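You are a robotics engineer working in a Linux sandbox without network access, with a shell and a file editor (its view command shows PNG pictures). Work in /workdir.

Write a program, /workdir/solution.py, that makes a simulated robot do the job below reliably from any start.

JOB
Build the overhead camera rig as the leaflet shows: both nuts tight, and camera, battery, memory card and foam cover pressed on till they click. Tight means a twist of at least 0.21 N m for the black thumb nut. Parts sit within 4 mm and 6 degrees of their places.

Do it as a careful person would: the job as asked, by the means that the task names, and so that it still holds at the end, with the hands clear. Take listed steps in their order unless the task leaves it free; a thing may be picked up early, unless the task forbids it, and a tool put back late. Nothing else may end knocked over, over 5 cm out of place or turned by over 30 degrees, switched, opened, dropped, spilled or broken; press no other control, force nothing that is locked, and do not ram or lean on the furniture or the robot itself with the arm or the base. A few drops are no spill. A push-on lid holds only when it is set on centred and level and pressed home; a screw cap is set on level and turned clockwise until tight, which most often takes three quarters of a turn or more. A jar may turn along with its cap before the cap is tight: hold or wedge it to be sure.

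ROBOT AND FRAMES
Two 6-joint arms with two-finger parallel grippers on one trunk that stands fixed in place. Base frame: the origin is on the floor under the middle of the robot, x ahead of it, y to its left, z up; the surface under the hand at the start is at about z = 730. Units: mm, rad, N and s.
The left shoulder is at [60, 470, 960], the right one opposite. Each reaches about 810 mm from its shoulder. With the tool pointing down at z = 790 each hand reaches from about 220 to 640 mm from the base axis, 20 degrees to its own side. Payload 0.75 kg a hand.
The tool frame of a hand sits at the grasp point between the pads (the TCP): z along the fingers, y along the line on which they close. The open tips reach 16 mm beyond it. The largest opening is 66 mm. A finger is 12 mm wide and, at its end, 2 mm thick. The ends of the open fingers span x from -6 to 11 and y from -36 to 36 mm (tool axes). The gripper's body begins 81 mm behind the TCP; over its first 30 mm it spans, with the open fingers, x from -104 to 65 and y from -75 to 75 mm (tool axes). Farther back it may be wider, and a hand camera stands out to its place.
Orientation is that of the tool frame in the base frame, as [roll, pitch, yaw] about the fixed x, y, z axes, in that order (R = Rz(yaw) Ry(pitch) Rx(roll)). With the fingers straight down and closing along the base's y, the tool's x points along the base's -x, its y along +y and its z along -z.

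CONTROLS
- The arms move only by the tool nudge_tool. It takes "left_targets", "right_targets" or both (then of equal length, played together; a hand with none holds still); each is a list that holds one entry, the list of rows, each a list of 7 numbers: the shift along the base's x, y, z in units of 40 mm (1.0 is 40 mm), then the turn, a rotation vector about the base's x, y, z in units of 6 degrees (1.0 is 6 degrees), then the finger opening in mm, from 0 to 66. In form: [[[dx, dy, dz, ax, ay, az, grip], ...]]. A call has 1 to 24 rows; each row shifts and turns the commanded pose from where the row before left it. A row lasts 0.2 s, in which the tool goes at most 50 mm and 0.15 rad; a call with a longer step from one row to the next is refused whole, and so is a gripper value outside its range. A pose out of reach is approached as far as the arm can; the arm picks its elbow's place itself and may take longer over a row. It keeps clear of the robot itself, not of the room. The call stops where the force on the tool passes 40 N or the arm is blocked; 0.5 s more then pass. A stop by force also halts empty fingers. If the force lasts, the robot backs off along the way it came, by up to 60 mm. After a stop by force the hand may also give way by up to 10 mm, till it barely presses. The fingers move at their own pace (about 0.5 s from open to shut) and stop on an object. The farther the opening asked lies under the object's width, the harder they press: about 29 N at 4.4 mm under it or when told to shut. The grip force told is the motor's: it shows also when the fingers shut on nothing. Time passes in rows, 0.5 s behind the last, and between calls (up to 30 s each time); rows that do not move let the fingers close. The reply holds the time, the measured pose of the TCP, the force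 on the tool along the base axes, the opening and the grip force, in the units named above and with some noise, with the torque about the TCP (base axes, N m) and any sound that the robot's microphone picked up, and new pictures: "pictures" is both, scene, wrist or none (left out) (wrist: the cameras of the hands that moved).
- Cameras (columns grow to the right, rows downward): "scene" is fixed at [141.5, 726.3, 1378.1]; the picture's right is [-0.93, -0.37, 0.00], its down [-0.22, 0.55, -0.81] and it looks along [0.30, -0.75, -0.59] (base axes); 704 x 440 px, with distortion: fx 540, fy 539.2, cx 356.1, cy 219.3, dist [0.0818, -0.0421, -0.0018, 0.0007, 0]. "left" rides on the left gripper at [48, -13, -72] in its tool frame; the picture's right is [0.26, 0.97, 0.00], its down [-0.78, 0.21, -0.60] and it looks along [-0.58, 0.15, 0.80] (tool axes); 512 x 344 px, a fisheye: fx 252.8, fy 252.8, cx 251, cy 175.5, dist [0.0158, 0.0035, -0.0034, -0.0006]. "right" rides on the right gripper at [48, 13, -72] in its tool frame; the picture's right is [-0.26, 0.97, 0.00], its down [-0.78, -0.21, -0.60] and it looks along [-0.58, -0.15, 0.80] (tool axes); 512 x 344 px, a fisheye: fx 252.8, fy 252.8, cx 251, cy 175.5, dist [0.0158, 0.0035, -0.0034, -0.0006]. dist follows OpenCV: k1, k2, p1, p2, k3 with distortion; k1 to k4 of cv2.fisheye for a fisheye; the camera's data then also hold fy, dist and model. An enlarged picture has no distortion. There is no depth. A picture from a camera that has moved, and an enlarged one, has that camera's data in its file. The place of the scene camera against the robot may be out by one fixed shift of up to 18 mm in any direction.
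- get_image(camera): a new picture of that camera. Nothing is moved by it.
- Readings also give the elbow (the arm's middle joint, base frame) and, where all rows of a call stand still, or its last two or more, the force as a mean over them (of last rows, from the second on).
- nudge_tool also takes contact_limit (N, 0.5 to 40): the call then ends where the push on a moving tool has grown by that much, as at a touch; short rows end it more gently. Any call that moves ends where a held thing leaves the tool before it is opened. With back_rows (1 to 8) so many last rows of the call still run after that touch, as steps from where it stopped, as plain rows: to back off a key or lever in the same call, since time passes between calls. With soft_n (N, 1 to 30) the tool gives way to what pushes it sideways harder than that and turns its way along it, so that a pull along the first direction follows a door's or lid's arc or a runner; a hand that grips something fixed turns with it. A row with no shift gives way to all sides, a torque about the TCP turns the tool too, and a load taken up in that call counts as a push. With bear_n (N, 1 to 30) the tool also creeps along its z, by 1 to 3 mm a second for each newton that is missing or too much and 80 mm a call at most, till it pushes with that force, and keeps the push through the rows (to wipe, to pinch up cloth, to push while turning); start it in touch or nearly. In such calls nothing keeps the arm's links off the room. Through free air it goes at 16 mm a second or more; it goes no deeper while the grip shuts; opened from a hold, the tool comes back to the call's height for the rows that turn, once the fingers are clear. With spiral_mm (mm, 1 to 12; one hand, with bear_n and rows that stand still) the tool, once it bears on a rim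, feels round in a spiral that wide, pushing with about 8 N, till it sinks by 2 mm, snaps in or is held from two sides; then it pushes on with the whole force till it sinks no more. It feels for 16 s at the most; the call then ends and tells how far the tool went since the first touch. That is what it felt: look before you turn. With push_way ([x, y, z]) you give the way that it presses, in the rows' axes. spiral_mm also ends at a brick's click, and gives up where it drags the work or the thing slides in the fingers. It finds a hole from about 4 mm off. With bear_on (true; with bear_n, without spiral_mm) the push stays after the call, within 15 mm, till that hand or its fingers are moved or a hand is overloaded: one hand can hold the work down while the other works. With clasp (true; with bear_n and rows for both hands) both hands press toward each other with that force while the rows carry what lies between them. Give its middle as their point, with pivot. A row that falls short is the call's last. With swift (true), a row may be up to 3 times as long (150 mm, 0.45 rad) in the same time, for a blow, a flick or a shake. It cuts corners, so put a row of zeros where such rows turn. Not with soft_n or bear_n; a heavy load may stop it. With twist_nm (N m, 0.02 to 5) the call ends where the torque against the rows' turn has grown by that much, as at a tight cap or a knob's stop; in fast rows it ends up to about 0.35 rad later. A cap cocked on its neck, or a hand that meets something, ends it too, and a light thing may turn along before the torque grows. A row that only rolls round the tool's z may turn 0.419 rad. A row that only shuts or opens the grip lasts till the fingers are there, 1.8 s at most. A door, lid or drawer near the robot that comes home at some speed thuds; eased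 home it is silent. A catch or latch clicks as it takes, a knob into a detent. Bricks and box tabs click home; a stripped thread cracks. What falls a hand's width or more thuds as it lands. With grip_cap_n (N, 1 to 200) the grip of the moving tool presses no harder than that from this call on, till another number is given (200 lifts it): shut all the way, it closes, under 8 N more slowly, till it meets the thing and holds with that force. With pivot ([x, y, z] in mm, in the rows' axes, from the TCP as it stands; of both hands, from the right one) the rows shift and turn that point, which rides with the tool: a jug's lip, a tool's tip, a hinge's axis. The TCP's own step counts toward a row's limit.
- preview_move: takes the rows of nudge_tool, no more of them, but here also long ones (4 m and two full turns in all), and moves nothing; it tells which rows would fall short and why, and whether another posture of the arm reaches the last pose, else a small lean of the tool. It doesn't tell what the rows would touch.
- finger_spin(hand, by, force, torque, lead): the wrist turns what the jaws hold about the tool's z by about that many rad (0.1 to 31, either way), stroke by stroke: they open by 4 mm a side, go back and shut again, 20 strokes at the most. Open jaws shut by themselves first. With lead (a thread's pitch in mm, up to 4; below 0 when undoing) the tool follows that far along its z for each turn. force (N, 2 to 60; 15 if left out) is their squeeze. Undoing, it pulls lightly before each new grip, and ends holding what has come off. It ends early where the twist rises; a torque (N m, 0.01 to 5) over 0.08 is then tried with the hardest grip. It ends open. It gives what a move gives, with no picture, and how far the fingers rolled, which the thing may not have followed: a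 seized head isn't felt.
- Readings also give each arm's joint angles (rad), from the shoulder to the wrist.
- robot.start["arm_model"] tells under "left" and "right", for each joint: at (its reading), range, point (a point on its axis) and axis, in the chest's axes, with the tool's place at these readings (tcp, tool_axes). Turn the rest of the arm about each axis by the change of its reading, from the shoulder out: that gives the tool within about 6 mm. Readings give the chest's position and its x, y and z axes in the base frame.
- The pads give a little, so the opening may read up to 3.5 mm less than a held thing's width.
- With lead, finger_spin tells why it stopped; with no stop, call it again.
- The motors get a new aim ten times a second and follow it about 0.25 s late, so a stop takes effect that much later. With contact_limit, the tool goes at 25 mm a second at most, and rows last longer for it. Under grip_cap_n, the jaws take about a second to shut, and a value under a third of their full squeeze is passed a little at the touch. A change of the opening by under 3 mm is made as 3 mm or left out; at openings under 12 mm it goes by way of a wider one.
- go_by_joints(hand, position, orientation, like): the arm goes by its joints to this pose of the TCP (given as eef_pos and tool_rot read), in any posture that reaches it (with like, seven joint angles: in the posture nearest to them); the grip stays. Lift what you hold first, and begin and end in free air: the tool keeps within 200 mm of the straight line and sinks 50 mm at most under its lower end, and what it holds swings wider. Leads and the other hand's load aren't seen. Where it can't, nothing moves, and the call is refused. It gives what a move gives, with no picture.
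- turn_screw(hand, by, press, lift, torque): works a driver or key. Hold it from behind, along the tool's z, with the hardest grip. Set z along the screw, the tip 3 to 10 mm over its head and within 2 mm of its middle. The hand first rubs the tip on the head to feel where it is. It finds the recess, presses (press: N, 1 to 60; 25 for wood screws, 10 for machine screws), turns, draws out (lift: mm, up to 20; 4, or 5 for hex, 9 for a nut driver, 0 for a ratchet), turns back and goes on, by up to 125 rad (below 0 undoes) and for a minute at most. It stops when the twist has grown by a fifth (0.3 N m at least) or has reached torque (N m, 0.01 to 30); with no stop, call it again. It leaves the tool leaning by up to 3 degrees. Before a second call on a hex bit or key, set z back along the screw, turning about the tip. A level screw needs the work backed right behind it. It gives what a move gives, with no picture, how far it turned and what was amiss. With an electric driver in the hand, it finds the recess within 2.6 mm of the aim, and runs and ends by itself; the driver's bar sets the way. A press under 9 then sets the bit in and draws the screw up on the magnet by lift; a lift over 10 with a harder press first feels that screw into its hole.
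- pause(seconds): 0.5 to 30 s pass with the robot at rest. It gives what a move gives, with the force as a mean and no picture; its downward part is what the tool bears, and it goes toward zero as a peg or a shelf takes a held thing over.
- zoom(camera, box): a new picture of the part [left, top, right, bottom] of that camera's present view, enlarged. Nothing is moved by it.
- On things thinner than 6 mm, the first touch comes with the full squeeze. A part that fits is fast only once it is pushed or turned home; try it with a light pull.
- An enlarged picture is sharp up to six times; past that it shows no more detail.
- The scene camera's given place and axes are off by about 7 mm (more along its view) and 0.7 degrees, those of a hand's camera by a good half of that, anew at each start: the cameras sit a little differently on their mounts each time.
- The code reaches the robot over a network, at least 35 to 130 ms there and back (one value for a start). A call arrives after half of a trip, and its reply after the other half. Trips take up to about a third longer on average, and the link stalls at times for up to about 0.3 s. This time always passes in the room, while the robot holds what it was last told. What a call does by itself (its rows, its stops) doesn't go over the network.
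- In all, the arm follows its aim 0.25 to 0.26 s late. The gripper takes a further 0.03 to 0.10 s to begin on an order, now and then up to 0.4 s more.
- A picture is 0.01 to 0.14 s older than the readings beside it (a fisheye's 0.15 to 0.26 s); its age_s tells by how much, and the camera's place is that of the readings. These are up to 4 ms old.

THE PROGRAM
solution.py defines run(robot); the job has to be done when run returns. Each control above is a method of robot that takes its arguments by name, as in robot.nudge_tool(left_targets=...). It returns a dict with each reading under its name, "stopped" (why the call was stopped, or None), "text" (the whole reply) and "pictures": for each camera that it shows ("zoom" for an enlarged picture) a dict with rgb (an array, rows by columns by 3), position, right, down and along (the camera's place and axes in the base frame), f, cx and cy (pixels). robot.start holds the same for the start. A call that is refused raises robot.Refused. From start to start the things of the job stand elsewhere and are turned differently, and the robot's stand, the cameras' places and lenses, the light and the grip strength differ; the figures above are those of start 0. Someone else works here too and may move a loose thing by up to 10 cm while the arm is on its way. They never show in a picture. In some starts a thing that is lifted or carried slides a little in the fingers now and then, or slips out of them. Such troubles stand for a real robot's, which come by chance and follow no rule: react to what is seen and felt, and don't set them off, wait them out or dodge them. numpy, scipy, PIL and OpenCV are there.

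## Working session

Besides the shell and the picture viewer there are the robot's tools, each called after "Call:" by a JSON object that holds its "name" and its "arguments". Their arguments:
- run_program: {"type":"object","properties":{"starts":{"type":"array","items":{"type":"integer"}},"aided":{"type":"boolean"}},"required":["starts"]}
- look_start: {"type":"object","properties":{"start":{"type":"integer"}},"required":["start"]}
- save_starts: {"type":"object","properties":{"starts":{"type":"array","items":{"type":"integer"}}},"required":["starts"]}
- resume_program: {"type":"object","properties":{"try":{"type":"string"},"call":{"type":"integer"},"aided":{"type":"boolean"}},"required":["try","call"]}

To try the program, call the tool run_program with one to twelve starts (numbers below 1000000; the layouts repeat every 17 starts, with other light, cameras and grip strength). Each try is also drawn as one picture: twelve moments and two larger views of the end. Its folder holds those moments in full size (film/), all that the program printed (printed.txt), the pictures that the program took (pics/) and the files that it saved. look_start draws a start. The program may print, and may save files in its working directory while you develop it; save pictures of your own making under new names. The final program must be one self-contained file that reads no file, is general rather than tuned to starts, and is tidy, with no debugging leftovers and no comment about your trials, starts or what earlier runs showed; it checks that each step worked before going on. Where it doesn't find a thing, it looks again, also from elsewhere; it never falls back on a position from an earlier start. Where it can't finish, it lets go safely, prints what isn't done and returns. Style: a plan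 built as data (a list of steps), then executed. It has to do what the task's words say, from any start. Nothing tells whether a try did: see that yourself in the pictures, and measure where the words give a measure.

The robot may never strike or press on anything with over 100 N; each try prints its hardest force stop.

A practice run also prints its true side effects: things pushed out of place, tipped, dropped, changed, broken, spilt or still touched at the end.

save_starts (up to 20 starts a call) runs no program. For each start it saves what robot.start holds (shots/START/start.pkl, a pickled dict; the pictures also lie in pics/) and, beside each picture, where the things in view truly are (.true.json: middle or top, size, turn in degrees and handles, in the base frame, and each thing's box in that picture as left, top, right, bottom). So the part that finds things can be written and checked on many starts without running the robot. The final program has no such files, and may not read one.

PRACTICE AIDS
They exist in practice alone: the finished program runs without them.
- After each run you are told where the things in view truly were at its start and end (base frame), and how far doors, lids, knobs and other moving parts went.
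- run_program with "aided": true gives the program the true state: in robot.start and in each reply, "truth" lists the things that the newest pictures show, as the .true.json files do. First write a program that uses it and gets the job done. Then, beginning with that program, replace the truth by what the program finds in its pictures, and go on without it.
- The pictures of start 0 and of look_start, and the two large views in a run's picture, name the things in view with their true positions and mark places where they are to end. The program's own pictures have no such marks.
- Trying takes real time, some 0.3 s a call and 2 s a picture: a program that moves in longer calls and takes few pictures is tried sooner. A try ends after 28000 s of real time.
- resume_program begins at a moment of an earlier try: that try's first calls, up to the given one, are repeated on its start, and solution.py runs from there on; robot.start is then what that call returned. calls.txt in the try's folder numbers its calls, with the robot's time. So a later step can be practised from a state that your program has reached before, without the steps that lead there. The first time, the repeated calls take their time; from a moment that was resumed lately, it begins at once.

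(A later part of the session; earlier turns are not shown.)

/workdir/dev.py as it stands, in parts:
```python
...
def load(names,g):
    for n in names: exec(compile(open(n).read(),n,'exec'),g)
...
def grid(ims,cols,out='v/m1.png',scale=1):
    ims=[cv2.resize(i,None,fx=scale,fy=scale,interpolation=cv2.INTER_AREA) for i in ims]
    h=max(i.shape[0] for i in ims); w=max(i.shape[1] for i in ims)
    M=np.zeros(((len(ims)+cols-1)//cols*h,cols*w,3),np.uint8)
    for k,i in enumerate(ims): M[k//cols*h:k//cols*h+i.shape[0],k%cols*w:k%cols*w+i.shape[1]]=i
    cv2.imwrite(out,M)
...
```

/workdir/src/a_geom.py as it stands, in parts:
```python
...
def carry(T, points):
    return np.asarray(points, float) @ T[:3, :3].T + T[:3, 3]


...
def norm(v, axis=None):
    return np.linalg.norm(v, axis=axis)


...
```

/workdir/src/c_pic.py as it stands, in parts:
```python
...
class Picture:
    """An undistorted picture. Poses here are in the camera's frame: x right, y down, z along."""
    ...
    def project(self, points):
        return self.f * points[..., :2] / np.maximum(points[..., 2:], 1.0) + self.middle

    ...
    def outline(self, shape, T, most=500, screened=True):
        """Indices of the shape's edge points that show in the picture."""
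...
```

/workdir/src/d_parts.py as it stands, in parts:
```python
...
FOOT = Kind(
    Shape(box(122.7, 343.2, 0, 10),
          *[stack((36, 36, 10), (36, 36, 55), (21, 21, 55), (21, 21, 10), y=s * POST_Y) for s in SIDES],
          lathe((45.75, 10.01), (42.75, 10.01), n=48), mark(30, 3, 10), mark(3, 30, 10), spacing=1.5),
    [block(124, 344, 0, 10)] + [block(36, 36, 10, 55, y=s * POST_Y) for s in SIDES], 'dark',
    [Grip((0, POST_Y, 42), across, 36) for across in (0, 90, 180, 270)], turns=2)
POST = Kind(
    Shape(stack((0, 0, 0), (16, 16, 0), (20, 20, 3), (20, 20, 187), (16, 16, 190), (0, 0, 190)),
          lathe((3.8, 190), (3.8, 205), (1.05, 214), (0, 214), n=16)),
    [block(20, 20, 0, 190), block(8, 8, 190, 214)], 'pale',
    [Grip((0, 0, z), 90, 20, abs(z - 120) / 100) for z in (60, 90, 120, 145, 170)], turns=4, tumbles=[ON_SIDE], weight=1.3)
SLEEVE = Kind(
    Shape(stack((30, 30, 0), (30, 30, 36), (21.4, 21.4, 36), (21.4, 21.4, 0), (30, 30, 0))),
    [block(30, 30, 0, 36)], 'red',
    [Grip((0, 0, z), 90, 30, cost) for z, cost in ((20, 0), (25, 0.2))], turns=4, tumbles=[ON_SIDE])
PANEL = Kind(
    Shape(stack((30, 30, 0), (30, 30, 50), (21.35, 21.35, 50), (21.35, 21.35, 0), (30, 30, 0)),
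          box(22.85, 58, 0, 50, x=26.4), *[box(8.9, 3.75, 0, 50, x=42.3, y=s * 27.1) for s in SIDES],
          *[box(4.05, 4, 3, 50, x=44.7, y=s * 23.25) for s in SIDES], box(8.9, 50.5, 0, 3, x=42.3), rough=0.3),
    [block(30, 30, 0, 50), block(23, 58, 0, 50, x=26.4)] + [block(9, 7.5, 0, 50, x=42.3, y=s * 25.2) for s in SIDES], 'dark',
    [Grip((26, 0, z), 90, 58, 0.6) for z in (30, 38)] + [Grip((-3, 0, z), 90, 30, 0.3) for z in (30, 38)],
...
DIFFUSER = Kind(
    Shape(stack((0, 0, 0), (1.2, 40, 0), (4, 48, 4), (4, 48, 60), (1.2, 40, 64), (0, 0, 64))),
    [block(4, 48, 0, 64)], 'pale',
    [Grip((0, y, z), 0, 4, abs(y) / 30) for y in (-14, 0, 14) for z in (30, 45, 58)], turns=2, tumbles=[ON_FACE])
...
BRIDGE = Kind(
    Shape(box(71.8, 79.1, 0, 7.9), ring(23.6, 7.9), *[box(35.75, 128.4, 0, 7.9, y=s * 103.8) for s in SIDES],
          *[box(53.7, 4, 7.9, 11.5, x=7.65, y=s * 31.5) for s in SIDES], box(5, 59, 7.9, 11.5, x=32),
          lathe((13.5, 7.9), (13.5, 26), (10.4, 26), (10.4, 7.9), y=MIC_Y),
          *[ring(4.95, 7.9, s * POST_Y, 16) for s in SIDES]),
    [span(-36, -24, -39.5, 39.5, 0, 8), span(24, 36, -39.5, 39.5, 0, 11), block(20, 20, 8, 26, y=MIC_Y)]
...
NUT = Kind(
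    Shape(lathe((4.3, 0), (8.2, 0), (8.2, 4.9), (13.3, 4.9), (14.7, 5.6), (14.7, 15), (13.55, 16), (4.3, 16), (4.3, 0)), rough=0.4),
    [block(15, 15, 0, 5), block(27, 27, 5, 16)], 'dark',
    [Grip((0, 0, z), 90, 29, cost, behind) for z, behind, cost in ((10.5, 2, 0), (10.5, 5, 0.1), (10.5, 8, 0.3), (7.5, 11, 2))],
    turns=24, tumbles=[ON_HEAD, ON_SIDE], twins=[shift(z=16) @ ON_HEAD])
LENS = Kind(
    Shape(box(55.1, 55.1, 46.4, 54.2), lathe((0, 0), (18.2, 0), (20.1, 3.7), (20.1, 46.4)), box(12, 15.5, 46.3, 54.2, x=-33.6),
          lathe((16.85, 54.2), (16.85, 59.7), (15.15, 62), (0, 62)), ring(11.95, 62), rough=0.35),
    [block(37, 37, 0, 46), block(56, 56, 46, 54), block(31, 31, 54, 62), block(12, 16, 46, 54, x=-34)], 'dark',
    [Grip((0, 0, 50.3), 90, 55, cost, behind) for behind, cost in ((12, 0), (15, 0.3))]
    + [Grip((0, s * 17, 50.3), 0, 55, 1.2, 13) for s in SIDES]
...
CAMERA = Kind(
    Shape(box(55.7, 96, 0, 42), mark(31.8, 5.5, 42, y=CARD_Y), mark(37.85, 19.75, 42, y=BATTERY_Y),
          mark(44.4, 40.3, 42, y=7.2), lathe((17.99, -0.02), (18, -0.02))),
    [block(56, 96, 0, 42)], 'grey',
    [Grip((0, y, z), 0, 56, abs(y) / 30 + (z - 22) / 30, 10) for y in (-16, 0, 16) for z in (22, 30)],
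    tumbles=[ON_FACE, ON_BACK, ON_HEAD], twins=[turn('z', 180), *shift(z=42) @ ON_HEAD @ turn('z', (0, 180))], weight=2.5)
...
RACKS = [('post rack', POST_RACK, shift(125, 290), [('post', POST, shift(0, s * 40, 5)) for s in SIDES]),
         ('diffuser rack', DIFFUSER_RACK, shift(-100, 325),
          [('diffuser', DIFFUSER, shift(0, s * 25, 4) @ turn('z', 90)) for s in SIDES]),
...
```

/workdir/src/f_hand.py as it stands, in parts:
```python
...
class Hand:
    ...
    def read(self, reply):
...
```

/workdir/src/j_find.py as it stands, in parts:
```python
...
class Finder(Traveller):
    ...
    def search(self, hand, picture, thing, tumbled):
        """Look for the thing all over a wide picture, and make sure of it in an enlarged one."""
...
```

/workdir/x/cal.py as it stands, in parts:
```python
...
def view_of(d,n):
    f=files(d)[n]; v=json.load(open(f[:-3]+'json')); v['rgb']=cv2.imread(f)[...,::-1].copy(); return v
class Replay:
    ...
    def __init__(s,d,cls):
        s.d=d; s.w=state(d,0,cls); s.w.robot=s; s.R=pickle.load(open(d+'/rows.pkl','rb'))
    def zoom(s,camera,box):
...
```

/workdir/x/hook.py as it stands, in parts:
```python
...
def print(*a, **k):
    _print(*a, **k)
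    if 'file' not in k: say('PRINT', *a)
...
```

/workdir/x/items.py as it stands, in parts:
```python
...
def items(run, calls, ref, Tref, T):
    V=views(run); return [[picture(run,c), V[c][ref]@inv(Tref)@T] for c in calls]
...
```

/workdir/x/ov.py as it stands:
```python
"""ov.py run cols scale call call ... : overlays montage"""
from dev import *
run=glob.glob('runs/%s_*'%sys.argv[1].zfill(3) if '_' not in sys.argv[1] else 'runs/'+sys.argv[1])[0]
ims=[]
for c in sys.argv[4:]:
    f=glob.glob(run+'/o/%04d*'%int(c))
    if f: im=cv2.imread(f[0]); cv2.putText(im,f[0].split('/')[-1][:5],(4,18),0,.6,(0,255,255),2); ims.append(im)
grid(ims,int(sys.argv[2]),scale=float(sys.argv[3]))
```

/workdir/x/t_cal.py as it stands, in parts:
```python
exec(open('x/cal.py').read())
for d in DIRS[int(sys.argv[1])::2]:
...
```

```bash
cd /workdir && sed -n 76,125p runs/044_start103/log.txt | cut -c1-200; ./py x/ov.py 044_start103 3 0.8 75 78 81 84 87 70
```

```text
  81.5 #65 STEP 2 left post cpu 13
  81.5 #65   pick post at [583.5 323.3 747.4]: left tilt 23 at [  0.   0. 120.] w20 cost 0.2
  85.8 #66     drive l 14 err [ 1.3 -0.3  2.3]
  85.8 #67     look l post 0.85 (0.6,0.1)
  86.7 #68     glide l err [ 0.6  0.9  1.8  0.1 -0.1 -0.2] F [ 4.4 -0.3  0.3]
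  86.7 #69     look l post 0.84 (0.7,0.1)
  88.9 #70     glide l err [-0.3 -0.2  1.6  0.1 -0.1  0. ] F [0.8 0.1 2.6]
  89.7 #71     glide l err [ 1.3 -0.3  1.7 -0.2 -0.3  0.1] F [-4.2  0.1  2.3]
  90.4 #72     glide l err [ 1.6 -0.7  1.6 -0.2 -0.4  0.2] F [ 3.3 -0.1 10.3]
  92.0 #73     shut 19.3 (w 20) force 28.9
  93.9 #74     glide l err [-0.3  0.4 -3.3  0.1  0.3 -0.1] F [ 0.9  0.  -3.8]
  93.9 #75     hold l open 19.6 0.82 0.79 moved [-0.1  0.6 -0.7] [-0.5  2.4  0.2]
  93.9 #75   insert left tilt 23 at [ -0.5   1.  121.7] w20 cost 0.1
  98.4 #76     drive l 17 err [10.3  8.  19. ]
 102.4 #77     drive r 16 err [-0.3  1.8  4.6]
 102.4 #78     hold l open 20.3 0.21 0.21 0.31 0.31 0.41 0.32 0.34 0.37 0.31 0.00 0.27 0.00 moved [ 0.1 -0.   0.7] [ 0.5 -0.   0. ]
 102.4 #78 PRINT trouble: the post does not show in the fingers
 102.4 #78   insert left tilt 23 at [  0.    1.  121.7] w20 cost 0.1
 104.3 #79     drive l 2 err [ 8.7  6.7 16. ]
 105.4 #80     drive r 2 err [ 0.4 -0.   2.4]
 105.4 #81     hold l open 20.3 0.20 0.21 0.27 0.30 0.43 0.33 0.31 0.30 0.28 0.22 0.21 0.25 moved [ 0. -0.  0.] [-0.  0.  0.]
 105.4 #81 PRINT trouble: the post does not show in the fingers
 105.4 #81   insert left tilt 23 at [  0.    1.  121.7] w20 cost 0.1
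 107.3 #82     drive l 2 err [2.5 1.2 4.9]
 108.4 #83     drive r 2 err [0.4 0.3 1.7]
 108.4 #84     hold l open 20.0 0.28 0.45 0.51 0.54 0.26 0.51 0.26 0.42 0.21 0.34 0.22 0.39 moved [ -2.  -20.4   0.4] [ 0.  -0.6  0.9]
 108.4 #84 PRINT trouble: the post has moved in the fingers
 108.4 #84   insert left tilt 4 at [  0.    0.4 122.6] w20 cost 0.2
 111.1 #85     drive l 6 err [ -8.1  -4.6 -12.8]
 112.3 #86     drive r 2 err [0.  0.8 1.4]
 112.3 #87     hold l open 19.4 0.51 0.54 0.86 moved [ 0.6 12.3 -0.1] [ 0.  -3.4  0.7]
 112.3 #87 PRINT trouble: the post has moved in the fingers
 112.3 #87   lay_aside post
 117.3 #88     drive l 18 err [-7.   2.6 -8.8]
 118.6 #89     glide l err [-3.7  1.5 -3.2  0.6  0.1  0.2] F [-1.9  1.6  1.2]
 121.7 #91     glide l err [-3.8  1.5 -6.4  0.9  0.2 -0. ] F [-0.1  2.6  0.9]
 124.5 #92     drive l 10 err [-1.  -0.8 -2.6]
 124.5 #93     judge post wide 0.56/0.74 0.51/0.69 0.48/0.65 [361. 200. 752.]
 124.5 #94     judge post close 0.45/0.65 0.40/0.60 0.33/0.54 [361. 200. 752.]
 124.5 #94   scan left missing ['post']
 127.7 #95     drive l 4 err [-2.3 -0.7 -2.4]
 127.7 #96     judge post wide 0.45/0.64 0.36/0.57 0.36/0.60 [361. 200. 752.]
 127.7 #97     judge post close 0.46/0.67 0.34/0.58 0.28/0.56 [361. 200. 752.]
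 127.7 #97   scan left missing ['post']
 131.4 #98     drive l 6 err [-0.1 -0.4  1.9]
 131.4 #99     judge post wide 0.35/0.57 [385. 235. 752.]
 131.4 #99   scan left missing ['post']
 137.0 #100     drive l 17 err [-0.2 -0.3 -2.2]
 137.0 #101   scan left missing ['post']
 141.1 #102     drive l 7 err [-0.3  0.3 -1.1]
```

View /workdir/v/m1.png

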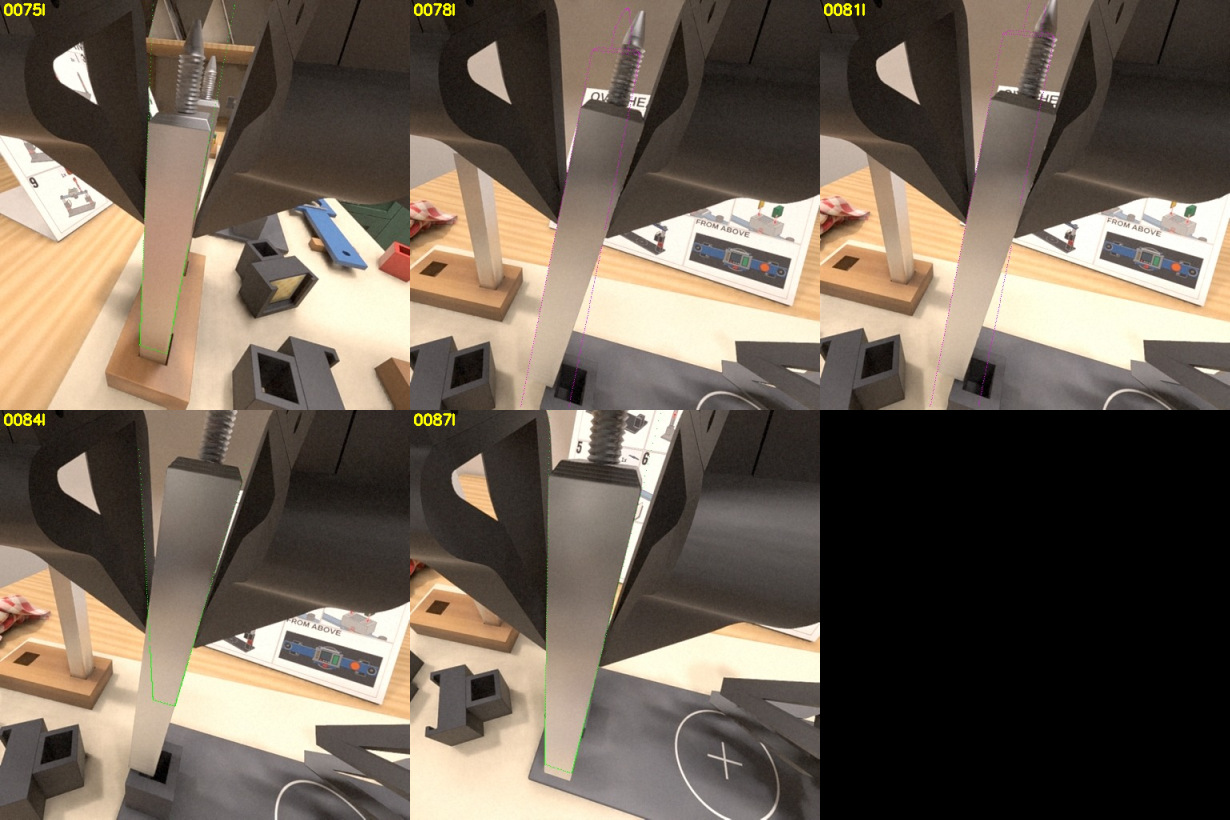

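```bash
cd /workdir && cat > x/t_prior.py <<'EOF'
"""t_prior.py run name call... : draw the prior of things whose names contain name"""
exec(open('x/cal.py').read())
from dev import grid
d='runs/'+sys.argv[1]; R=pickle.load(open(d+'/rows.pkl','rb'))
KINDS={'post':POST,'panel':PANEL,'diffuser':DIFFUSER,'nut':NUT,'foot':FOOT,'sleeve':SLEEVE,'bridge':BRIDGE,'lens':LENS,'camera':CAMERA}
ims=[]
for c in map(int,sys.argv[3:]):
    r=[r for r in R if r[0]==c and r[1]=='view'][0]
    p=Picture(view_of(d,c)); im=np.ascontiguousarray((255*(p.rgb[...,::-1]/255.)**.75).astype(np.uint8))
    for n,T in r[3].items():
        for key in sys.argv[2].split(','):
            if key in n and 'rack' not in n:
                k=p.outline(KINDS[key].shape,T,900)
                for u,v in p.project(carry(T,KINDS[key].shape.points[k])).round().astype(int): im[v,u]=(0,255,0)
    im=cv2.rotate(im,cv2.ROTATE_180); cv2.putText(im,str(c),(4,18),0,.6,(0,255,255),2); ims.append(im)
grid(ims,3,scale=0.8)
EOF
./py x/t_prior.py 044_start103 post,foot 75 78 84; ./py - <<'EOF'
import pickle, numpy as np
R=pickle.load(open('runs/044_start103/rows.pkl','rb'))
for r in R:
    if r[1]=='nudge_tool' and 74<=r[0]<=86:
        x=r[3]; print(r[0],x['time'],x['left_eef_pos'],x['left_ft_force'],x['left_moment'],x['left_gripper_width'],x['left_grip_force'])
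        if r[0]==76:
            rows=np.array(r[2]['left_targets'][0]); print(np.round(np.cumsum(rows[:,:3],0)*40))
EOF
ls runs/044_start103 runs/044_start103/film
```

```text
74 93.9 [583.6, 324.8, 908.8] [0.9, 0.0, -3.8] [-0.02, -0.1, 0.02] 19.6 23.1
76 98.4 [504.3, 139.9, 947.3] [-0.6, 3.1, 16.2] [0.53, 0.0, 0.01] 20.3 25.4
[[  -7.   -9.   23.]
 [ -14.  -17.   51.]
 [ -23.  -25.   79.]
 [ -33.  -32.  107.]
 [ -45.  -39.  133.]
 [ -57.  -44.  160.]
 [ -72.  -48.  186.]
 [ -66.  -64.  153.]
 [ -65.  -80.  132.]
 [ -66.  -95.  113.]
 [ -67. -111.   93.]
 [ -70. -127.   74.]
 [ -74. -143.   55.]
 [ -79. -160.   37.]
 [ -86. -176.   19.]
 [ -91. -188.    6.]
 [ -93. -193.    1.]
 [ -93. -193.    1.]]
77 102.4 [503.9, 139.1, 947.0] [-0.7, 3.2, 15.5] [0.48, -0.02, 0.0] 20.3 25.2
79 104.3 [502.6, 139.1, 944.7] [0.1, 1.9, 16.2] [0.65, -0.13, 0.01] 20.3 25.5
80 105.4 [502.3, 139.0, 944.3] [0.5, 2.7, 15.8] [0.6, -0.09, 0.01] 20.3 25.5
82 107.3 [496.4, 133.6, 933.7] [-0.1, 2.9, 12.1] [0.25, -0.11, -0.05] 20.0 24.4
83 108.4 [496.2, 133.3, 933.7] [-0.7, 3.1, 12.1] [0.26, -0.07, -0.04] 20.0 24.1
85 111.1 [485.8, 125.1, 920.4] [-4.0, 3.1, -1.9] [-0.04, -0.1, 0.02] 19.4 22.6
86 112.3 [485.8, 125.1, 920.4] [-4.0, 2.5, -2.6] [-0.05, -0.1, 0.02] 19.4 23.3
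runs/044_start103:
belief.txt
calls.txt
film
film.png
log.txt
o
pics
printed.txt
rows.pkl
solution.py
state

runs/044_start103/film:
00_0s.png
01_24s.png
02_43s.png
03_67s.png
04_86s.png
05_104s.png
06_117s.png
07_141s.png
08_172s.png
09_210s.png
10_249s.png
11_283s.png
```

View /workdir/v/m1.png

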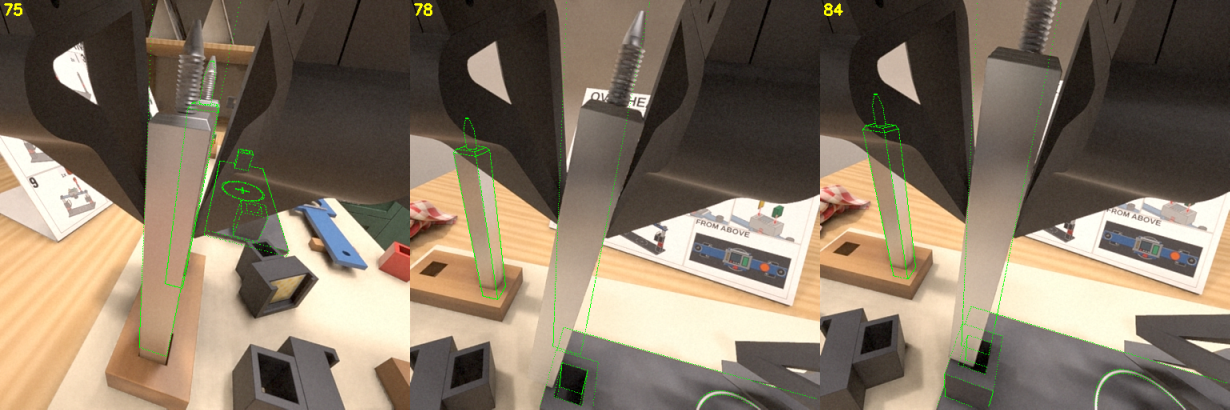

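```bash
cd /workdir && for s in 104 111; do echo == $s; grep "STEP\|PRINT\|REPLY\|  pick\|  insert\|hand_over\|set_down\|lay_aside\|hold " runs/044_start$s/log.txt | cut -c1-170 | grep -v "hold .* 0\.[6-9][0-9] 0\.[5-9][0-9] moved \[ *-\?[0-1]\.[0-9]* *-\?[0-1]\.[0-9]* *-\?[0-1]\.[0-9]* *\]" | awk '/STEP 6/{p=1} p' | head -64; done
```

```text
== 104
 263.3 #231 STEP 6 left light panel cpu 25
 263.3 #231   pick light panel at [568.3 305.5 742.1]: left tilt -8 at [-3.  0. 38.] w30 cost 0.6
 273.5 #238 PRINT trouble: the fingers do not get round the light panel
 274.9 #239   pick light panel at [568.2 305.4 742. ]: left tilt -8 at [-3.  0. 38.] w30 cost 0.6
 283.3 #249   set_down light panel at [568.2 306.4 763.8]: left tilt -8 at [-0.8  0.1 35.6] w30 cost 0.1
 290.7 #252     hold l open 29.4 0.57 0.58 0.29 0.38 0.26 0.39 0.27 0.39 0.29 0.35 0.35 0.36 moved [-0.1 -0.   0. ] [-0. -0.  0.]
 296.1 #257   pick light panel at [420.9 154.  742.4]: left tilt 53 at [-3.  0. 38.] w30 cost 0.5
 309.7 #267     hold l open 29.4 0.45 0.49 0.41 0.33 0.43 0.37 0.45 0.42 0.46 moved [ 0. -0.  0.] [-0.  0.  0.]
 309.7 #267 PRINT trouble: the light panel does not show in the fingers
 309.7 #267   insert left tilt 53 at [-3.3  0.  37.4] w30 cost 0.4
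 325.1 #272     hold l open 29.4 0.47 0.53 0.41 0.41 0.46 0.41 0.41 0.44 0.53 moved [ 0.  26.7 -0.1] [2.8 0.  1.3]
 325.1 #272 PRINT trouble: the light panel has moved in the fingers
 325.1 #272   insert left tilt 80 at [-0.5  0.  38.7] w30 cost 0.4
 334.3 #276     hold l open 29.4 0.49 0.50 0.38 0.57 0.40 0.45 0.50 0.46 0.42 0.48 0.46 moved [-0.  -0.7  0. ] [ 0.4 -0.1 -0.2]
 334.3 #278 PRINT trouble: the light panel is not as it was thought to be
 334.3 #278   lay_aside light panel
 352.7 #287   pick light panel at [436.1 183.2 788.7]: left tilt 75 at [-3.  0. 38.] w30 cost 0.5
 361.4 #295   insert left tilt 75 at [-1.4 -0.2 37. ] w30 cost 0.3
 388.4 #324 STEP 7 right light panel cpu 34
 388.4 #324   pick light panel at [600.1 196.9 742.3]: left tilt 38 at [26.  0. 30.] w58 cost 1.2
 401.3 #333     hold l open 57.3 0.57 0.55 0.46 0.35 0.41 0.34 0.45 0.32 0.24 0.34 0.00 0.40 moved [ 0.  -0.4  0.1] [ 0.8  0.2 -0.2]
 401.3 #333   hand_over light panel at [599.7 197.5 764.2]: left tilt 37 at [25.5  0.2 30.8] w58 cost 0.2 -> right tilt 53 at [-3.  0. 38.] w30 cost 3.4
 410.9 #336     hold l open 57.3 0.56 0.55 0.43 0.35 0.42 0.35 0.35 0.00 0.43 0.00 0.35 0.39 moved [ 0.3  0.4 -0. ] [-0.   0.1 -0.1]
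 424.1 #346     hold r open 29.4 0.37 0.49 0.29 0.28 0.34 0.30 0.32 0.34 0.37 moved [ 0. -0.  0.] [ 0.  0. -0.]
 424.1 #346 PRINT trouble: the light panel does not show in the fingers
 424.1 #346   insert right tilt 53 at [-2.7  0.  37.1] w30 cost 0.2
 431.9 #349     hold r open 29.4 0.36 0.48 0.34 0.28 0.36 0.32 0.30 0.27 0.33 moved [-0.  0. -0.] [-0.  0.  0.]
 431.9 #349 PRINT trouble: the light panel does not show in the fingers
 431.9 #349   insert right tilt 53 at [-2.7  0.  37.1] w30 cost 0.2
 435.1 #352     hold r open 29.4 0.38 0.54 0.32 0.27 0.38 0.32 0.32 0.28 0.31 moved [-0.3 27.8  0.4] [-1.6 -1.9  1. ]
 435.1 #352 PRINT trouble: the light panel has moved in the fingers
 435.1 #352   insert right tilt 80 at [-4.3 -1.9 38.1] w30 cost 0.4
 438.8 #355     hold r open 29.4 0.23 0.25 0.00 0.34 0.28 0.28 0.21 0.29 moved [ 0.2  0.  -0.5] [-0.   1.9  0. ]
 438.8 #355 PRINT trouble: the light panel does not show in the fingers
 438.8 #355   lay_aside light panel
 451.2 #362   pick light panel at [ 453.7 -370.9  788.5]: right tilt 68 at [-3.  0. 30.] w30 cost 0.4
 460.6 #370     hold r open 29.7 0.33 0.27 0.57 0.31 0.31 0.30 0.33 0.20 0.33 moved [ -0.1 -29.4  -0. ] [ 1.   0.2 -3.5]
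 460.6 #370   insert right tilt 38 at [-1.3  0.2 24.9] w30 cost 0.5
 467.1 #373     hold r open 29.7 0.54 0.54 0.38 0.36 0.38 0.36 0.35 0.33 0.31 0.21 moved [0.1 0.  0.3] [-0.3 -1.1  0. ]
 469.0 #378 PRINT trouble: the light panel is not as it was thought to be
 469.0 #378   insert right tilt 38 at [-1.9 -0.4 24.9] w30 cost 0.5
 471.8 #381     hold r open 29.7 0.59 0.59 0.37 0.34 0.38 0.38 0.33 0.34 0.31 0.30 moved [ 0.4 -0.   0.2] [-0.9 -1.3  0. ]
 473.7 #386 PRINT trouble: the light panel is not as it was thought to be
 473.7 #386   insert right tilt 38 at [-2.8 -1.7 24.9] w30 cost 0.5
 476.5 #389     hold r open 29.7 0.58 0.58 0.36 0.41 0.33 0.38 0.30 0.34 0.33 0.32 moved [ 0.  -0.  -0.2] [-0.3 -0.1  0. ]
 478.2 #394 PRINT trouble: the light panel is not as it was thought to be
 478.2 #394   insert right tilt 38 at [-3.4 -1.4 25. ] w30 cost 0.5
 481.1 #397     hold r open 29.7 0.59 0.59 0.31 0.40 0.34 0.39 0.29 0.35 0.34 0.29 moved [ 0.3  0.1 -0. ] [-0.1  0.4 -0. ]
 481.1 #399 PRINT trouble: the light panel is not as it was thought to be
 481.1 #399   lay_aside light panel
 494.1 #406   pick light panel at [ 449.5 -382.3  788.1]: right tilt 60 at [-3.  0. 38.] w30 cost 0.4
 508.9 #415     hold r open 29.4 0.56 0.26 0.32 0.24 0.27 0.30 0.30 0.21 0.26 moved [ -0.5 -14.5   0. ] [-1.1  0.1 -2.2]
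 508.9 #415   insert right tilt 45 at [-3.3  0.1 35.9] w30 cost 0.2
 517.5 #419     hold r open 29.4 0.39 0.53 0.32 0.35 0.33 0.33 0.32 0.35 0.34 0.24 moved [0.3 0.  0.4] [-1.2 -0.9  0. ]
 519.4 #424 PRINT trouble: the light panel is not as it was thought to be
== 111
 306.3 #263 STEP 6 left light panel cpu 26
 306.3 #263   pick light panel at [496.  316.2 741.9]: left tilt 30 at [-3.  0. 38.] w30 cost 0.6
 318.6 #272   insert left tilt 30 at [-2.1 -0.2 36.3] w30 cost 0.7
 353.0 #303 STEP 7 right light panel cpu 29
 353.0 #303   pick light panel at [551.2 233.4 741.9]: left tilt 0 at [26.  0. 38.] w58 cost 1.1
 363.4 #311     hold l open 57.2 0.44 0.44 0.27 0.25 0.27 0.34 0.33 0.32 0.26 0.30 0.23 0.36 moved [ 0.2 -0.1  0. ] [ 0.3  0.1 -0.1]
 363.4 #311   set_down light panel at [549.1 235.2 759.7]: left tilt 0 at [26.5  0.1 36.8] w58 cost 0.1
 369.9 #313     hold l open 57.2 0.47 0.47 0.29 0.31 0.25 0.32 0.31 0.32 0.20 0.32 0.33 0.28 moved [-0.1  0.   0. ] [-0.  0.  0.]
 375.5 #318   pick light panel at [377.5 188.4 741.8]: right tilt 68 at [-3.  0. 38.] w30 cost 3.5
 390.9 #329     hold r open 29.5 0.59 0.42 0.38 0.42 0.36 0.39 0.40 0.33 0.42 moved [ 0.1 12.4 -0.1] [-0.   0.2  1.7]
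 390.9 #329   insert right tilt 80 at [-2.1  0.2 40.6] w30 cost 0.2
 401.8 #332     hold r open 29.5 0.56 0.56 0.32 0.30 0.38 0.42 0.26 0.40 0.20 0.42 moved [-0.2 -0.6 -0. ] [-0.8 -0.  -0.4]
 401.8 #334 PRINT trouble: the light panel is not as it was thought to be
 401.8 #334   insert right tilt 80 at [-2.9  0.1 40.2] w30 cost 0.2
 405.0 #337     hold r open 29.5 0.31 0.31 0.38 0.42 0.25 0.41 0.00 0.44 moved [0.1 0.  0.1] [-0.  -0.1 -0. ]
 405.0 #337 PRINT trouble: the light panel does not show in the fingers
 405.0 #337   insert right tilt 80 at [-2.9 -0.  40.2] w30 cost 0.2
 408.1 #340     hold r open 29.5 0.28 0.31 0.38 0.42 0.34 0.37 0.00 0.41 moved [ 0. -0.  0.] [ 0. -0.  0.]
 408.1 #340 PRINT trouble: the light panel does not show in the fingers
 408.1 #340   insert right tilt 80 at [-2.9 -0.  40.2] w30 cost 0.2
 411.1 #343     hold r open 29.5 0.31 0.27 0.38 0.42 0.24 0.39 0.20 0.46 moved [-0.  0. -0.] [0. 0. 0.]
 411.1 #343 PRINT trouble: the light panel does not show in the fingers
 411.1 #343   lay_aside light panel
 487.5 #381   pick light panel at [ 415.4 -236.1  788.7]: right tilt 45 at [-3.  0. 30.] w30 cost 1.5
 500.4 #389     hold r open 29.5 0.43 0.55 0.45 0.27 0.36 0.36 0.37 0.33 0.41 moved [ 0.1 29.   0.1] [-1.9  0.3  4. ]
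 500.4 #389   insert right tilt 74 at [-3.5  0.3 32.8] w30 cost 0.2
 516.8 #394     hold r open 29.5 0.26 0.26 0.88 moved [  0.  -29.1  -0. ] [ 2.7 -0.3 -2.6]
 516.8 #394 PRINT trouble: the light panel has moved in the fingers
 516.8 #394   insert right tilt 45 at [-0.8  0.  30.2] w30 cost 0.2
 520.4 #397     hold r open 29.5 0.41 0.54 0.41 0.32 0.43 0.35 0.40 0.36 0.35 moved [-0.3 29.7 -0.3] [-2.7 -0.1  2.9]
 520.4 #397 PRINT trouble: the light panel has moved in the fingers
 520.4 #397   insert right tilt 75 at [-3.5 -0.1 33.1] w30 cost 0.2
 524.7 #400     hold r open 29.5 0.28 0.27 0.91 moved [  0.3 -29.7   0.3] [ 2.6  0.1 -2.9]
 524.7 #400 PRINT trouble: the light panel has moved in the fingers
 524.7 #400   insert right tilt 45 at [-0.9  0.  30.2] w30 cost 0.2
 528.5 #403     hold r open 29.5 0.40 0.51 0.44 0.32 0.44 0.35 0.41 0.38 0.37 moved [-0.2 30.3 -0.1] [-2.7 -1.5  3. ]
 528.5 #403 PRINT trouble: the light panel has moved in the fingers
 528.5 #403   lay_aside light panel
 548.8 #412   pick light panel at [ 398.2 -254.   788.6]: right tilt 75 at [-3.  0. 30.] w30 cost 0.5
 557.0 #420   insert right tilt 75 at [-2.3  0.1 29.4] w30 cost 0.3
 592.5 #452 STEP 8 left diffuser cpu 56
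 592.5 #452   pick diffuser at [405.6 337.5 745.1]: left tilt 60 at [ 0. 14. 58.] w4 cost 0.7
 604.9 #462   insert left tilt 60 at [-0.1 13.5 59.4] w4 cost 0.6
 627.2 #486 STEP 9 right diffuser cpu 59
 627.2 #486   pick diffuser at [406.1 287.6 745.4]: left tilt 45 at [ 0. 14. 45.] w4 cost 1.0
 641.4 #496   hand_over diffuser at [406.9 286.4 787.1]: left tilt 45 at [-0.1 12.9 45. ] w4 cost 0.1 -> right tilt 68 at [ 0. 14. 58.] w4 cost 3.6
 657.2 #509   insert right tilt 67 at [ -0.3 -14.3  59.1] w4 cost 0.4
 728.5 #597 PRINT trouble: the diffuser does not go in
 728.5 #597   insert right tilt 68 at [ -0.1 -13.4  58.5] w4 cost 0.4
 794.4 #683 PRINT trouble: the diffuser does not go in
 794.4 #683   insert right tilt 68 at [ -0.1 -13.3  58.4] w4 cost 0.4
 857.7 #766 PRINT trouble: the diffuser does not go in
 857.7 #766   insert right tilt 68 at [ -0.1 -13.2  58.2] w4 cost 0.4
 921.3 #849 PRINT trouble: the diffuser does not go in
 921.3 #849   lay_aside diffuser
```

```bash
cd /workdir && ./py x/t_prior.py 044_start104 panel 267 346 370 && cp v/m1.png v/a.png && ./py x/t_prior.py 044_start111 panel 311 337 397 && ./py -c "
import cv2,numpy as np
cv2.imwrite('v/m1.png',np.vstack([cv2.imread('v/a.png'),cv2.imread('v/m1.png')]))"
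```

```text
(no output)
```

View /workdir/v/m1.png

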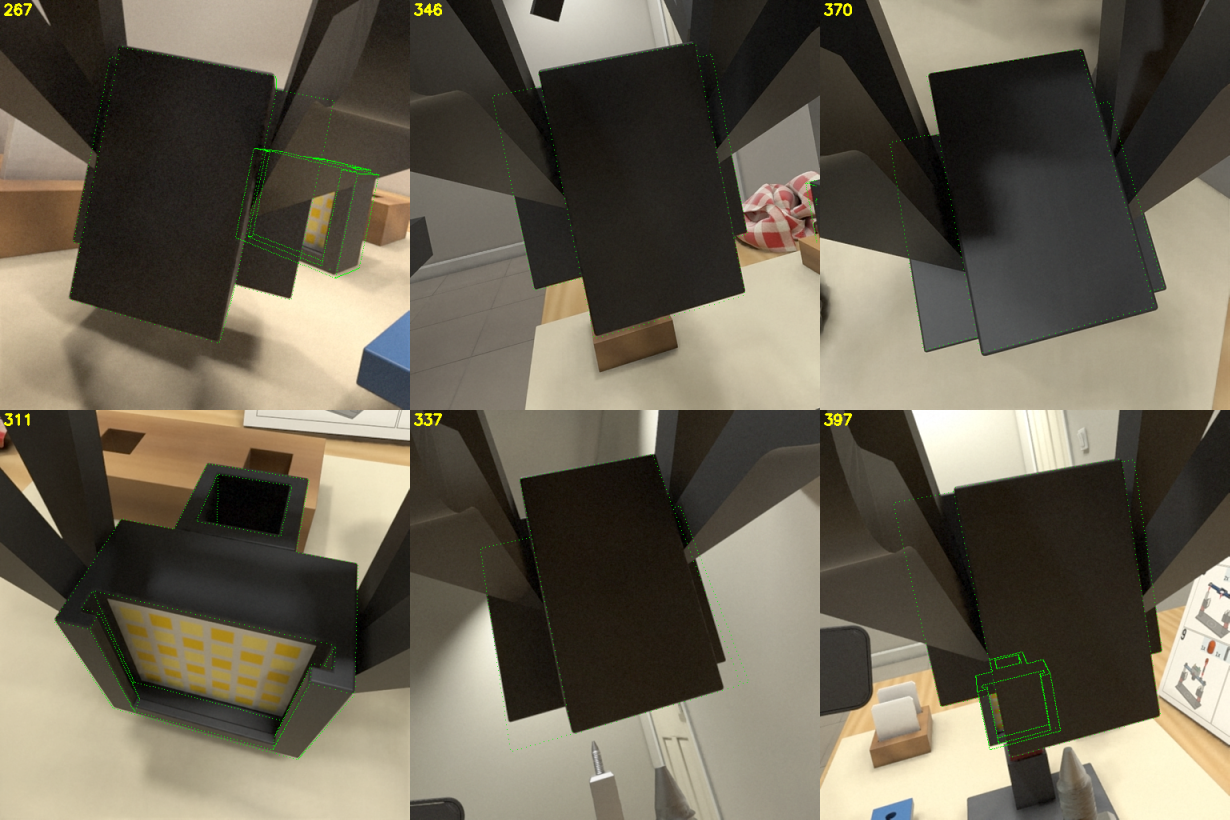

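```bash
cd /workdir && ./py - <<'EOF'
import re,glob,numpy as np,collections
S=collections.defaultdict(list)
for d in sorted(glob.glob('runs/044_start*')):
    step=''
    for l in open(d+'/log.txt'):
        if 'STEP' in l: step=' '.join(l.split()[4:-2])
        m=re.search(r'#(\d+) +hold (.) open (\S+) (.*)moved \[(.*?)\] \[(.*?)\]',l)
        if m:
            sc=list(map(float,m[4].split())); a=np.array(m[5].split(),float); t=np.array(m[6].split(),float)
            S[step.split()[-1]].append(max(sc[:2] or [np.nan]))
            if 'panel' not in step and (np.linalg.norm(a)>3.5 or np.linalg.norm(t)>2.8 or (sc and max(sc[:2])<0.55)): print(d[-3:],m[1],step,m[3],sc[:6],a,t)
for k,v in S.items(): print(k,len(v),np.isnan(v).sum(),np.nanpercentile(v,[0,10,50,90]).round(2))
EOF
```

```text
103 78 left post 20.3 [0.21, 0.21, 0.31, 0.31, 0.41, 0.32] [ 0.1 -0.   0.7] [ 0.5 -0.   0. ]
103 81 left post 20.3 [0.2, 0.21, 0.27, 0.3, 0.43, 0.33] [ 0. -0.  0.] [-0.  0.  0.]
103 84 left post 20.0 [0.28, 0.45, 0.51, 0.54, 0.26, 0.51] [ -2.  -20.4   0.4] [ 0.  -0.6  0.9]
103 87 left post 19.4 [0.51, 0.54, 0.86] [ 0.6 12.3 -0.1] [ 0.  -3.4  0.7]
105 741 memory card 2.9 [0.9, 0.92] [-0.4  0.8  0.3] [ 0.6 -0.1 -3.3]
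105 776 battery 17.2 [0.76, 0.76] [ 0.  -0.  -0.2] [-1.3 -0.1 -3.8]
108 417 right diffuser 2.8 [0.85, 0.85] [ 0.   3.8 -0. ] [-0.  -0.   3.1]
109 471 bridge 12.1 [0.81, 0.81] [0.  4.5 0.1] [-0.   0.6 -1.1]
109 868 foam cover 22.6 [0.52, 0.52, 0.59, 0.47, 0.58, 0.39] [0.1 0.5 0.1] [-0.8 -0.5  0.5]
109 874 foam cover 22.6 [0.61, 0.51] [-0.6 -0.1 -0.4] [-0.3  2.7 -1. ]
110 892 memory card 2.8 [0.88, 0.87] [ 0.   0.9 -0. ] [ 0.5 -0.2 -2.9]
110 1015 foam cover 21.3 [0.68, 0.68] [-0.2  3.4 -0.2] [-1.8  3.8 -0.3]
110 1022 foam cover 21.3 [0.56, 0.69] [ 0.1 -3.8  0.1] [-1.   0.  -0.6]
post 54 0 [0.21 0.75 0.83 0.9 ]
sleeve 52 0 [0.75 0.78 0.87 0.93]
panel 78 0 [0.25 0.46 0.64 0.81]
diffuser 61 0 [0.62 0.82 0.86 0.9 ]
bridge 14 0 [0.75 0.77 0.8  0.86]
nut 40 0 [0.65 0.69 0.8  0.85]
lens 15 0 [0.62 0.67 0.74 0.79]
camera 12 0 [0.66 0.68 0.77 0.86]
card 10 0 [0.81 0.84 0.88 0.9 ]
battery 11 0 [0.69 0.72 0.74 0.81]
microphone 10 0 [0.74 0.75 0.78 0.8 ]
cover 10 0 [0.52 0.56 0.63 0.68]
```

```bash
cd /workdir && awk '/STEP 12/{p=1} p' runs/044_start108/log.txt | cut -c1-190 | head -90
```

```text
 921.7 #613 STEP 12 right nut cpu 61
 921.7 #613   pick nut at [ 288.6 -271.   741.8]: right tilt 0 at [ 1.8  0.  18.5] w29 cost 1.6
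 927.0 #614     drive r 15 err [-2.  -0.8 -3.6]
 927.0 #615     look r nut 0.68 (1.3,0.2)
 928.1 #616     glide r err [ 0.1  0.3 -0.4 -0.   0.   0.2] F [0.7 1.  1. ]
 928.1 #617     look r nut 0.67 (0.4,0.0)
 929.6 #618     glide r err [-1.7 -1.8 -1.5 -0.5  0.6 -0.1] F [-6.4 -5.4 14.5]
 930.4 #619     glide r err [ 0.4  0.3 -1.1  0.2 -0.3 -0.2] F [ 2.1  1.5 -2.6]
 932.0 #620     shut 28.8 (w 29) force 32.4
 933.4 #621     glide r err [ 2.9  1.9  0.9  0.4 -0.6  0.2] F [ 0.9  0.2 -3.6]
 933.4 #622     hold r open 28.8 0.73 0.72 moved [ 0.  -0.2 -0. ] [-0.   0.1 -1.1]
 933.4 #622   insert right tilt 0 at [-0.6  2.  17. ] w29 cost 1.5
 940.7 #624     drive r 28 err [ 0.6 -1.7  0.6]
 945.7 #625     drive l 21 err [-0.6 -1.1  2.2]
 945.7 #626     hold r open 28.8 0.75 0.75 moved [-0.  -0.9 -0. ] [ 0.   0.1 -0.3]
 945.7 #627     look r nut 0.69 (0.1,0.0)
 945.7 #628     look l nut 0.79 (1.5,0.4); right post 0.88 (0.7,0.4)
 945.7 #628    watch h 12.8 error [2.64 0.87]
 947.2 #629     glide r err [-0.3 -1.3  0.5  0.1 -0.1  0. ] F [-0.2  0.6  0.9]
 947.2 #630     look r nut 0.70 (0.1,0.0)
 947.2 #631     look l nut 0.79 (0.1,0.1); right post 0.78 (0.1,0.0)
 947.2 #631    watch h 7.6 error [1.48 0.23]
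 948.2 #632     glide r err [ 0.3 -0.8  0.6 -0.1 -0.2  0.1] F [-4.2 -3.3 -1.1]
 948.2 #633     look r nut 0.70 (0.1,0.0)
 948.2 #634     look l nut 0.75 (0.2,0.1); right post 0.77 (0.1,0.0)
 948.2 #634    watch h 5.8 error [1.09 0.18]
 949.3 #635     glide r err [ 0.2 -0.1 -0.5 -0.1  0.   0.1] F [-0.2 -0.6  0. ]
 949.3 #635    slide from 19.0 error [0.24 0.05]
 949.3 #635    lowest -3.0
 950.0 #636     lead1 z 982.7 err [-0.7 -0.3 -3.  -0.2  0.3  0.1] F [5.  3.5 0.2] M [-0.04  0.07 -0.02]
 950.9 #637     lead1 z 979.2 err [-0.7 -0.3 -1.5 -0.   0.1  0. ] F [4.3 3.2 1.9] M [-0.04  0.07 -0.04]
 950.9 #637    slid True to 10.6 error [0.81 0.09]
 950.9 #638     look r nut 0.74 (0.0,0.0)
 956.5 #639     drive l 24 err [-0.9  1.1 -1.3]
 959.1 #640     lead10 z 972.5 err [-0.5  0.6  2.4  0.2 -0.2  0.2] F [-3.  -1.3 -3. ] M [ 0.1  -0.12  0.04]
 963.5 #641     lead19 z 978.8 err [-0.5  0.2  0.2  0.3 -0.1  0.1] F [-1.5 -1.4  0.4] M [-0.07  0.03  0.03]
 963.5 #642     look r nut 0.66 (1.4,0.3); right light panel 0.62 (1.5,2.8); right diffuser 0.79 (1.2,0.8)
 963.5 #642    watch h -9.8 error [0.29 0.2 ]
 968.9 #643     lead21 z 976.6 err [-0.9 -0.1  2.  -0.  -0.1  0.2] F [ 0.7 -1.4  0.4] M [-0.17  0.1   0.  ]
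 973.2 #644     lead19 z 978.1 err [-0.1  0.5  0.4  0.2 -0.  -0.2] F [-0.3 -0.7  0.8] M [-0.06  0.08  0.  ]
 978.4 #645     lead21 z 976.2 err [-0.2  0.3  1.8 -0.  -0.1  0.6] F [-0.1  0.1  1.3] M [ 0.05 -0.03  0.04]
 982.9 #646     lead19 z 977.7 err [-0.1 -0.   0.2  0.4 -0.1 -0.1] F [-1.5 -2.1 -0.7] M [-0.02 -0.03 -0.06]
 987.7 #647     lead21 z 975.7 err [-1.5  0.5  1.8 -0.3 -0.2  0.5] F [-3.8 -2.  -4.5] M [ 0.11 -0.1   0.04]
 992.1 #648     lead19 z 977.2 err [ 0.5  0.3  0.2  0.2 -0.3  0.1] F [-3.1 -2.  -1.5] M [ 0.03 -0.07  0.04]
 996.9 #649     lead21 z 975.3 err [-0.8  0.8  1.5 -0.4  0.   0.7] F [-1.  -0.5  0. ] M [-0.07  0.05 -0.03]
1001.3 #650     lead19 z 976.8 err [-0.3  0.5  0.5  0.3 -0.1  0.1] F [-2.  -0.8 -0.7] M [-0.01  0.06 -0.01]
1006.1 #651     lead21 z 974.9 err [-1.2  0.5  1.9 -0.2 -0.1  0.4] F [-4.4 -2.5 -3.6] M [ 0.1  -0.15  0.03]
1010.5 #652     lead19 z 976.4 err [ 0.9  0.5  0.5  0.2 -0.1 -0.1] F [-0.1  0.   0.1] M [-0.06  0.03  0.01]
1015.2 #653     lead21 z 974.4 err [-0.7  0.2  2.  -0.4  0.   0.5] F [-3.  -2.5 -0.1] M [ 0.07 -0.02  0.05]
1019.6 #654     lead19 z 975.9 err [ 0.4  0.1 -0.1  0.1  0.1 -0.1] F [-1.  -1.2 -0.1] M [-0.04  0.02 -0.01]
1019.6 #655     look r nut 0.63 (1.4,0.1); right light panel 0.62 (1.1,0.1); right diffuser 0.83 (0.5,0.2)
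1019.6 #655    watch h -12.8 error [0.24 0.16]
1026.2 #656     lead21 z 973.7 err [-1.4 -0.1  1.9 -0.2  0.1  0.4] F [-0.8 -0.4  0.1] M [-0.02 -0.01  0.02]
1030.6 #657     lead19 z 975.2 err [ 0.9  0.2  0.1 -0.   0.1 -0.2] F [0.7 1.  1.2] M [-0.03  0.08 -0.02]
1035.8 #658     lead21 z 973.2 err [-1.8  0.2  1.3 -0.3  0.2  0.4] F [-4.1 -2.3  0. ] M [ 0.15 -0.12  0.04]
1040.1 #659     lead19 z 974.8 err [ 1.  -0.8 -0.  -0.1  0.1 -0.4] F [-1.5 -0.9 -0.6] M [ 0.   -0.02  0.  ]
1045.7 #660     lead21 z 972.8 err [-1.9 -0.   1.5 -0.2  0.3  0.8] F [-2.9 -1.1  0.1] M [ 0.16 -0.01  0.03]
1050.1 #661     lead19 z 974.3 err [-0.3 -0.5  0.9 -0.   0.2 -0. ] F [-4.1 -2.3 -1.3] M [ 0.02 -0.06 -0.01]
1055.8 #662     lead21 z 972.4 err [-1.5  0.2  2.3 -0.   0.1  0.6] F [-1.1  0.  -0.3] M [0.1  0.07 0.06]
1060.2 #663     lead19 z 973.9 err [-0.7 -1.5  0.2 -0.1  0.1  0. ] F [-4.1 -2.  -0.9] M [-0.05 -0.07  0.01]
1067.0 #664     lead21 z 972.0 err [-1.3  0.9  1.8 -0.2  0.1  0.6] F [-1.1 -0.3  0.3] M [0.17 0.1  0.08]
1071.4 #665     lead19 z 973.5 err [-0.7 -0.7  0.5 -0.   0.2 -0.1] F [-3.4 -2.  -0.9] M [ 0.01 -0.07  0.01]
1076.2 #666     lead21 z 971.5 err [-0.8  0.6  1.8 -0.1  0.1  0.4] F [1.9 1.7 4.5] M [0.01 0.21 0.03]
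1080.6 #667     lead19 z 973.0 err [ 0.3 -0.5 -0.6 -0.1  0.1 -0. ] F [-3.4 -3.  -0.7] M [ 0.06 -0.07  0.  ]
1080.6 #668     look r nut 0.61 (0.4,0.1); right light panel 0.62 (0.7,0.1); right diffuser 0.75 (1.4,0.2)
1080.6 #668    watch h -15.0 error [0.29 0.24]
1087.9 #669     lead21 z 971.1 err [-1.4  0.   1.2 -0.3  0.1  0.7] F [0.  0.4 2. ] M [-0.04  0.17  0.05]
1092.3 #670     lead19 z 972.6 err [ 0.5 -0.8  0.4 -0.2  0.1 -0.1] F [-0.3  0.3 -0.8] M [-0.02  0.02 -0.04]
1100.3 #671     lead21 z 970.7 err [-1.4  0.3  1.9 -0.2  0.1  0.7] F [1.1 1.2 3.4] M [-0.01  0.28  0.01]
1104.7 #672     lead19 z 972.2 err [ 0.6 -0.4  0.2 -0.  -0.   0.1] F [-2.5 -1.4 -1.1] M [ 0.04 -0.04 -0.02]
1111.5 #673     lead21 z 970.5 err [-2.2 -0.2  1.9 -0.2  0.1  0.7] F [-1.  -0.1 -0.2] M [0.02 0.2  0.  ]
1115.8 #674     lead19 z 972.1 err [ 0.3 -0.7  1.  -0.  -0.1 -0.1] F [-1.  -0.9  0.5] M [-0.07  0.07  0.  ]
1120.6 #675     lead21 z 970.5 err [-0.5  0.7  1.6 -0.3 -0.2  3.5] F [2.3 1.  2.6] M [-0.05  0.05  0.46]
1125.4 #676     lead21 z 972.1 err [ 0.2 -0.6  0.4 -0.2  0.2 -0.1] F [-1.8 -1.6 -0.6] M [-0.04 -0.03  0.01]
1135.5 #678     lead38 z 970.5 err [ 0.3  7.8  2.3  0.7 -1.   5.9] F [8.9 5.8 0. ] M [ 0.07 -0.17  0.77]
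1140.3 #679     lead21 z 972.1 err [ 1.2 -1.3 -0.5 -0.1 -0.1 -0.5] F [0.5 0.6 0.7] M [-0.05  0.05 -0.04]
1150.0 #681     lead38 z 970.5 err [-0.8  9.5  3.1  0.8 -1.   2. ] F [11.3  9.5  1.5] M [ 0.05 -0.03  0.13]
1154.4 #682     lead19 z 972.1 err [ 0.5 -1.6  0.1 -0.2 -0.1 -0.4] F [-3.2 -2.2 -0.5] M [-0.01  0.01 -0.03]
1154.4 #683     look r nut 0.56 (1.8,0.2); right light panel 0.60 (0.1,0.0); right diffuser 0.83 (0.9,0.1)
1154.4 #683    watch h -17.4 error [0.36 0.23]
1160.1 #684   REPLY stopped in row 21 (right hand): the held thing left the tool; the commanded pose is now the measured one []
1160.1 #685     anchor right [495.4, -171.9, 972.0] [4.7, 0.9, -6.5] [0.05, 0.04, 0.09]
1160.9 #685 PRINT trouble: the fingers did not shut on the right nut
1160.9 #685   pick nut at [ 495.5 -181.4  949.2]: right tilt -68 at [ 8.1  0.  11.9] w29 cost 1.0
1166.8 #686     drive r 17 err [ 2.1 -0.  -1.1]
1166.8 #687     look r nut 0.82 (2.4,0.3)
1167.7 #688     glide r err [ 1.6  0.4 -1.8  0.1 -0.2  0.4] F [ 3.2  0.6 -1.6]
1167.7 #689     look r nut 0.82 (1.2,0.1)
1169.2 #690     glide r err [ 1.5  0.2  0.8  0.1 -0.5  0.7] F [-2.6 -0.8 -0.5]
1170.0 #691     glide r err [ 0.8 -0.4 -0.8 -0.1 -0.1  0.2] F [ 3.9 -0.5 -0.8]
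```

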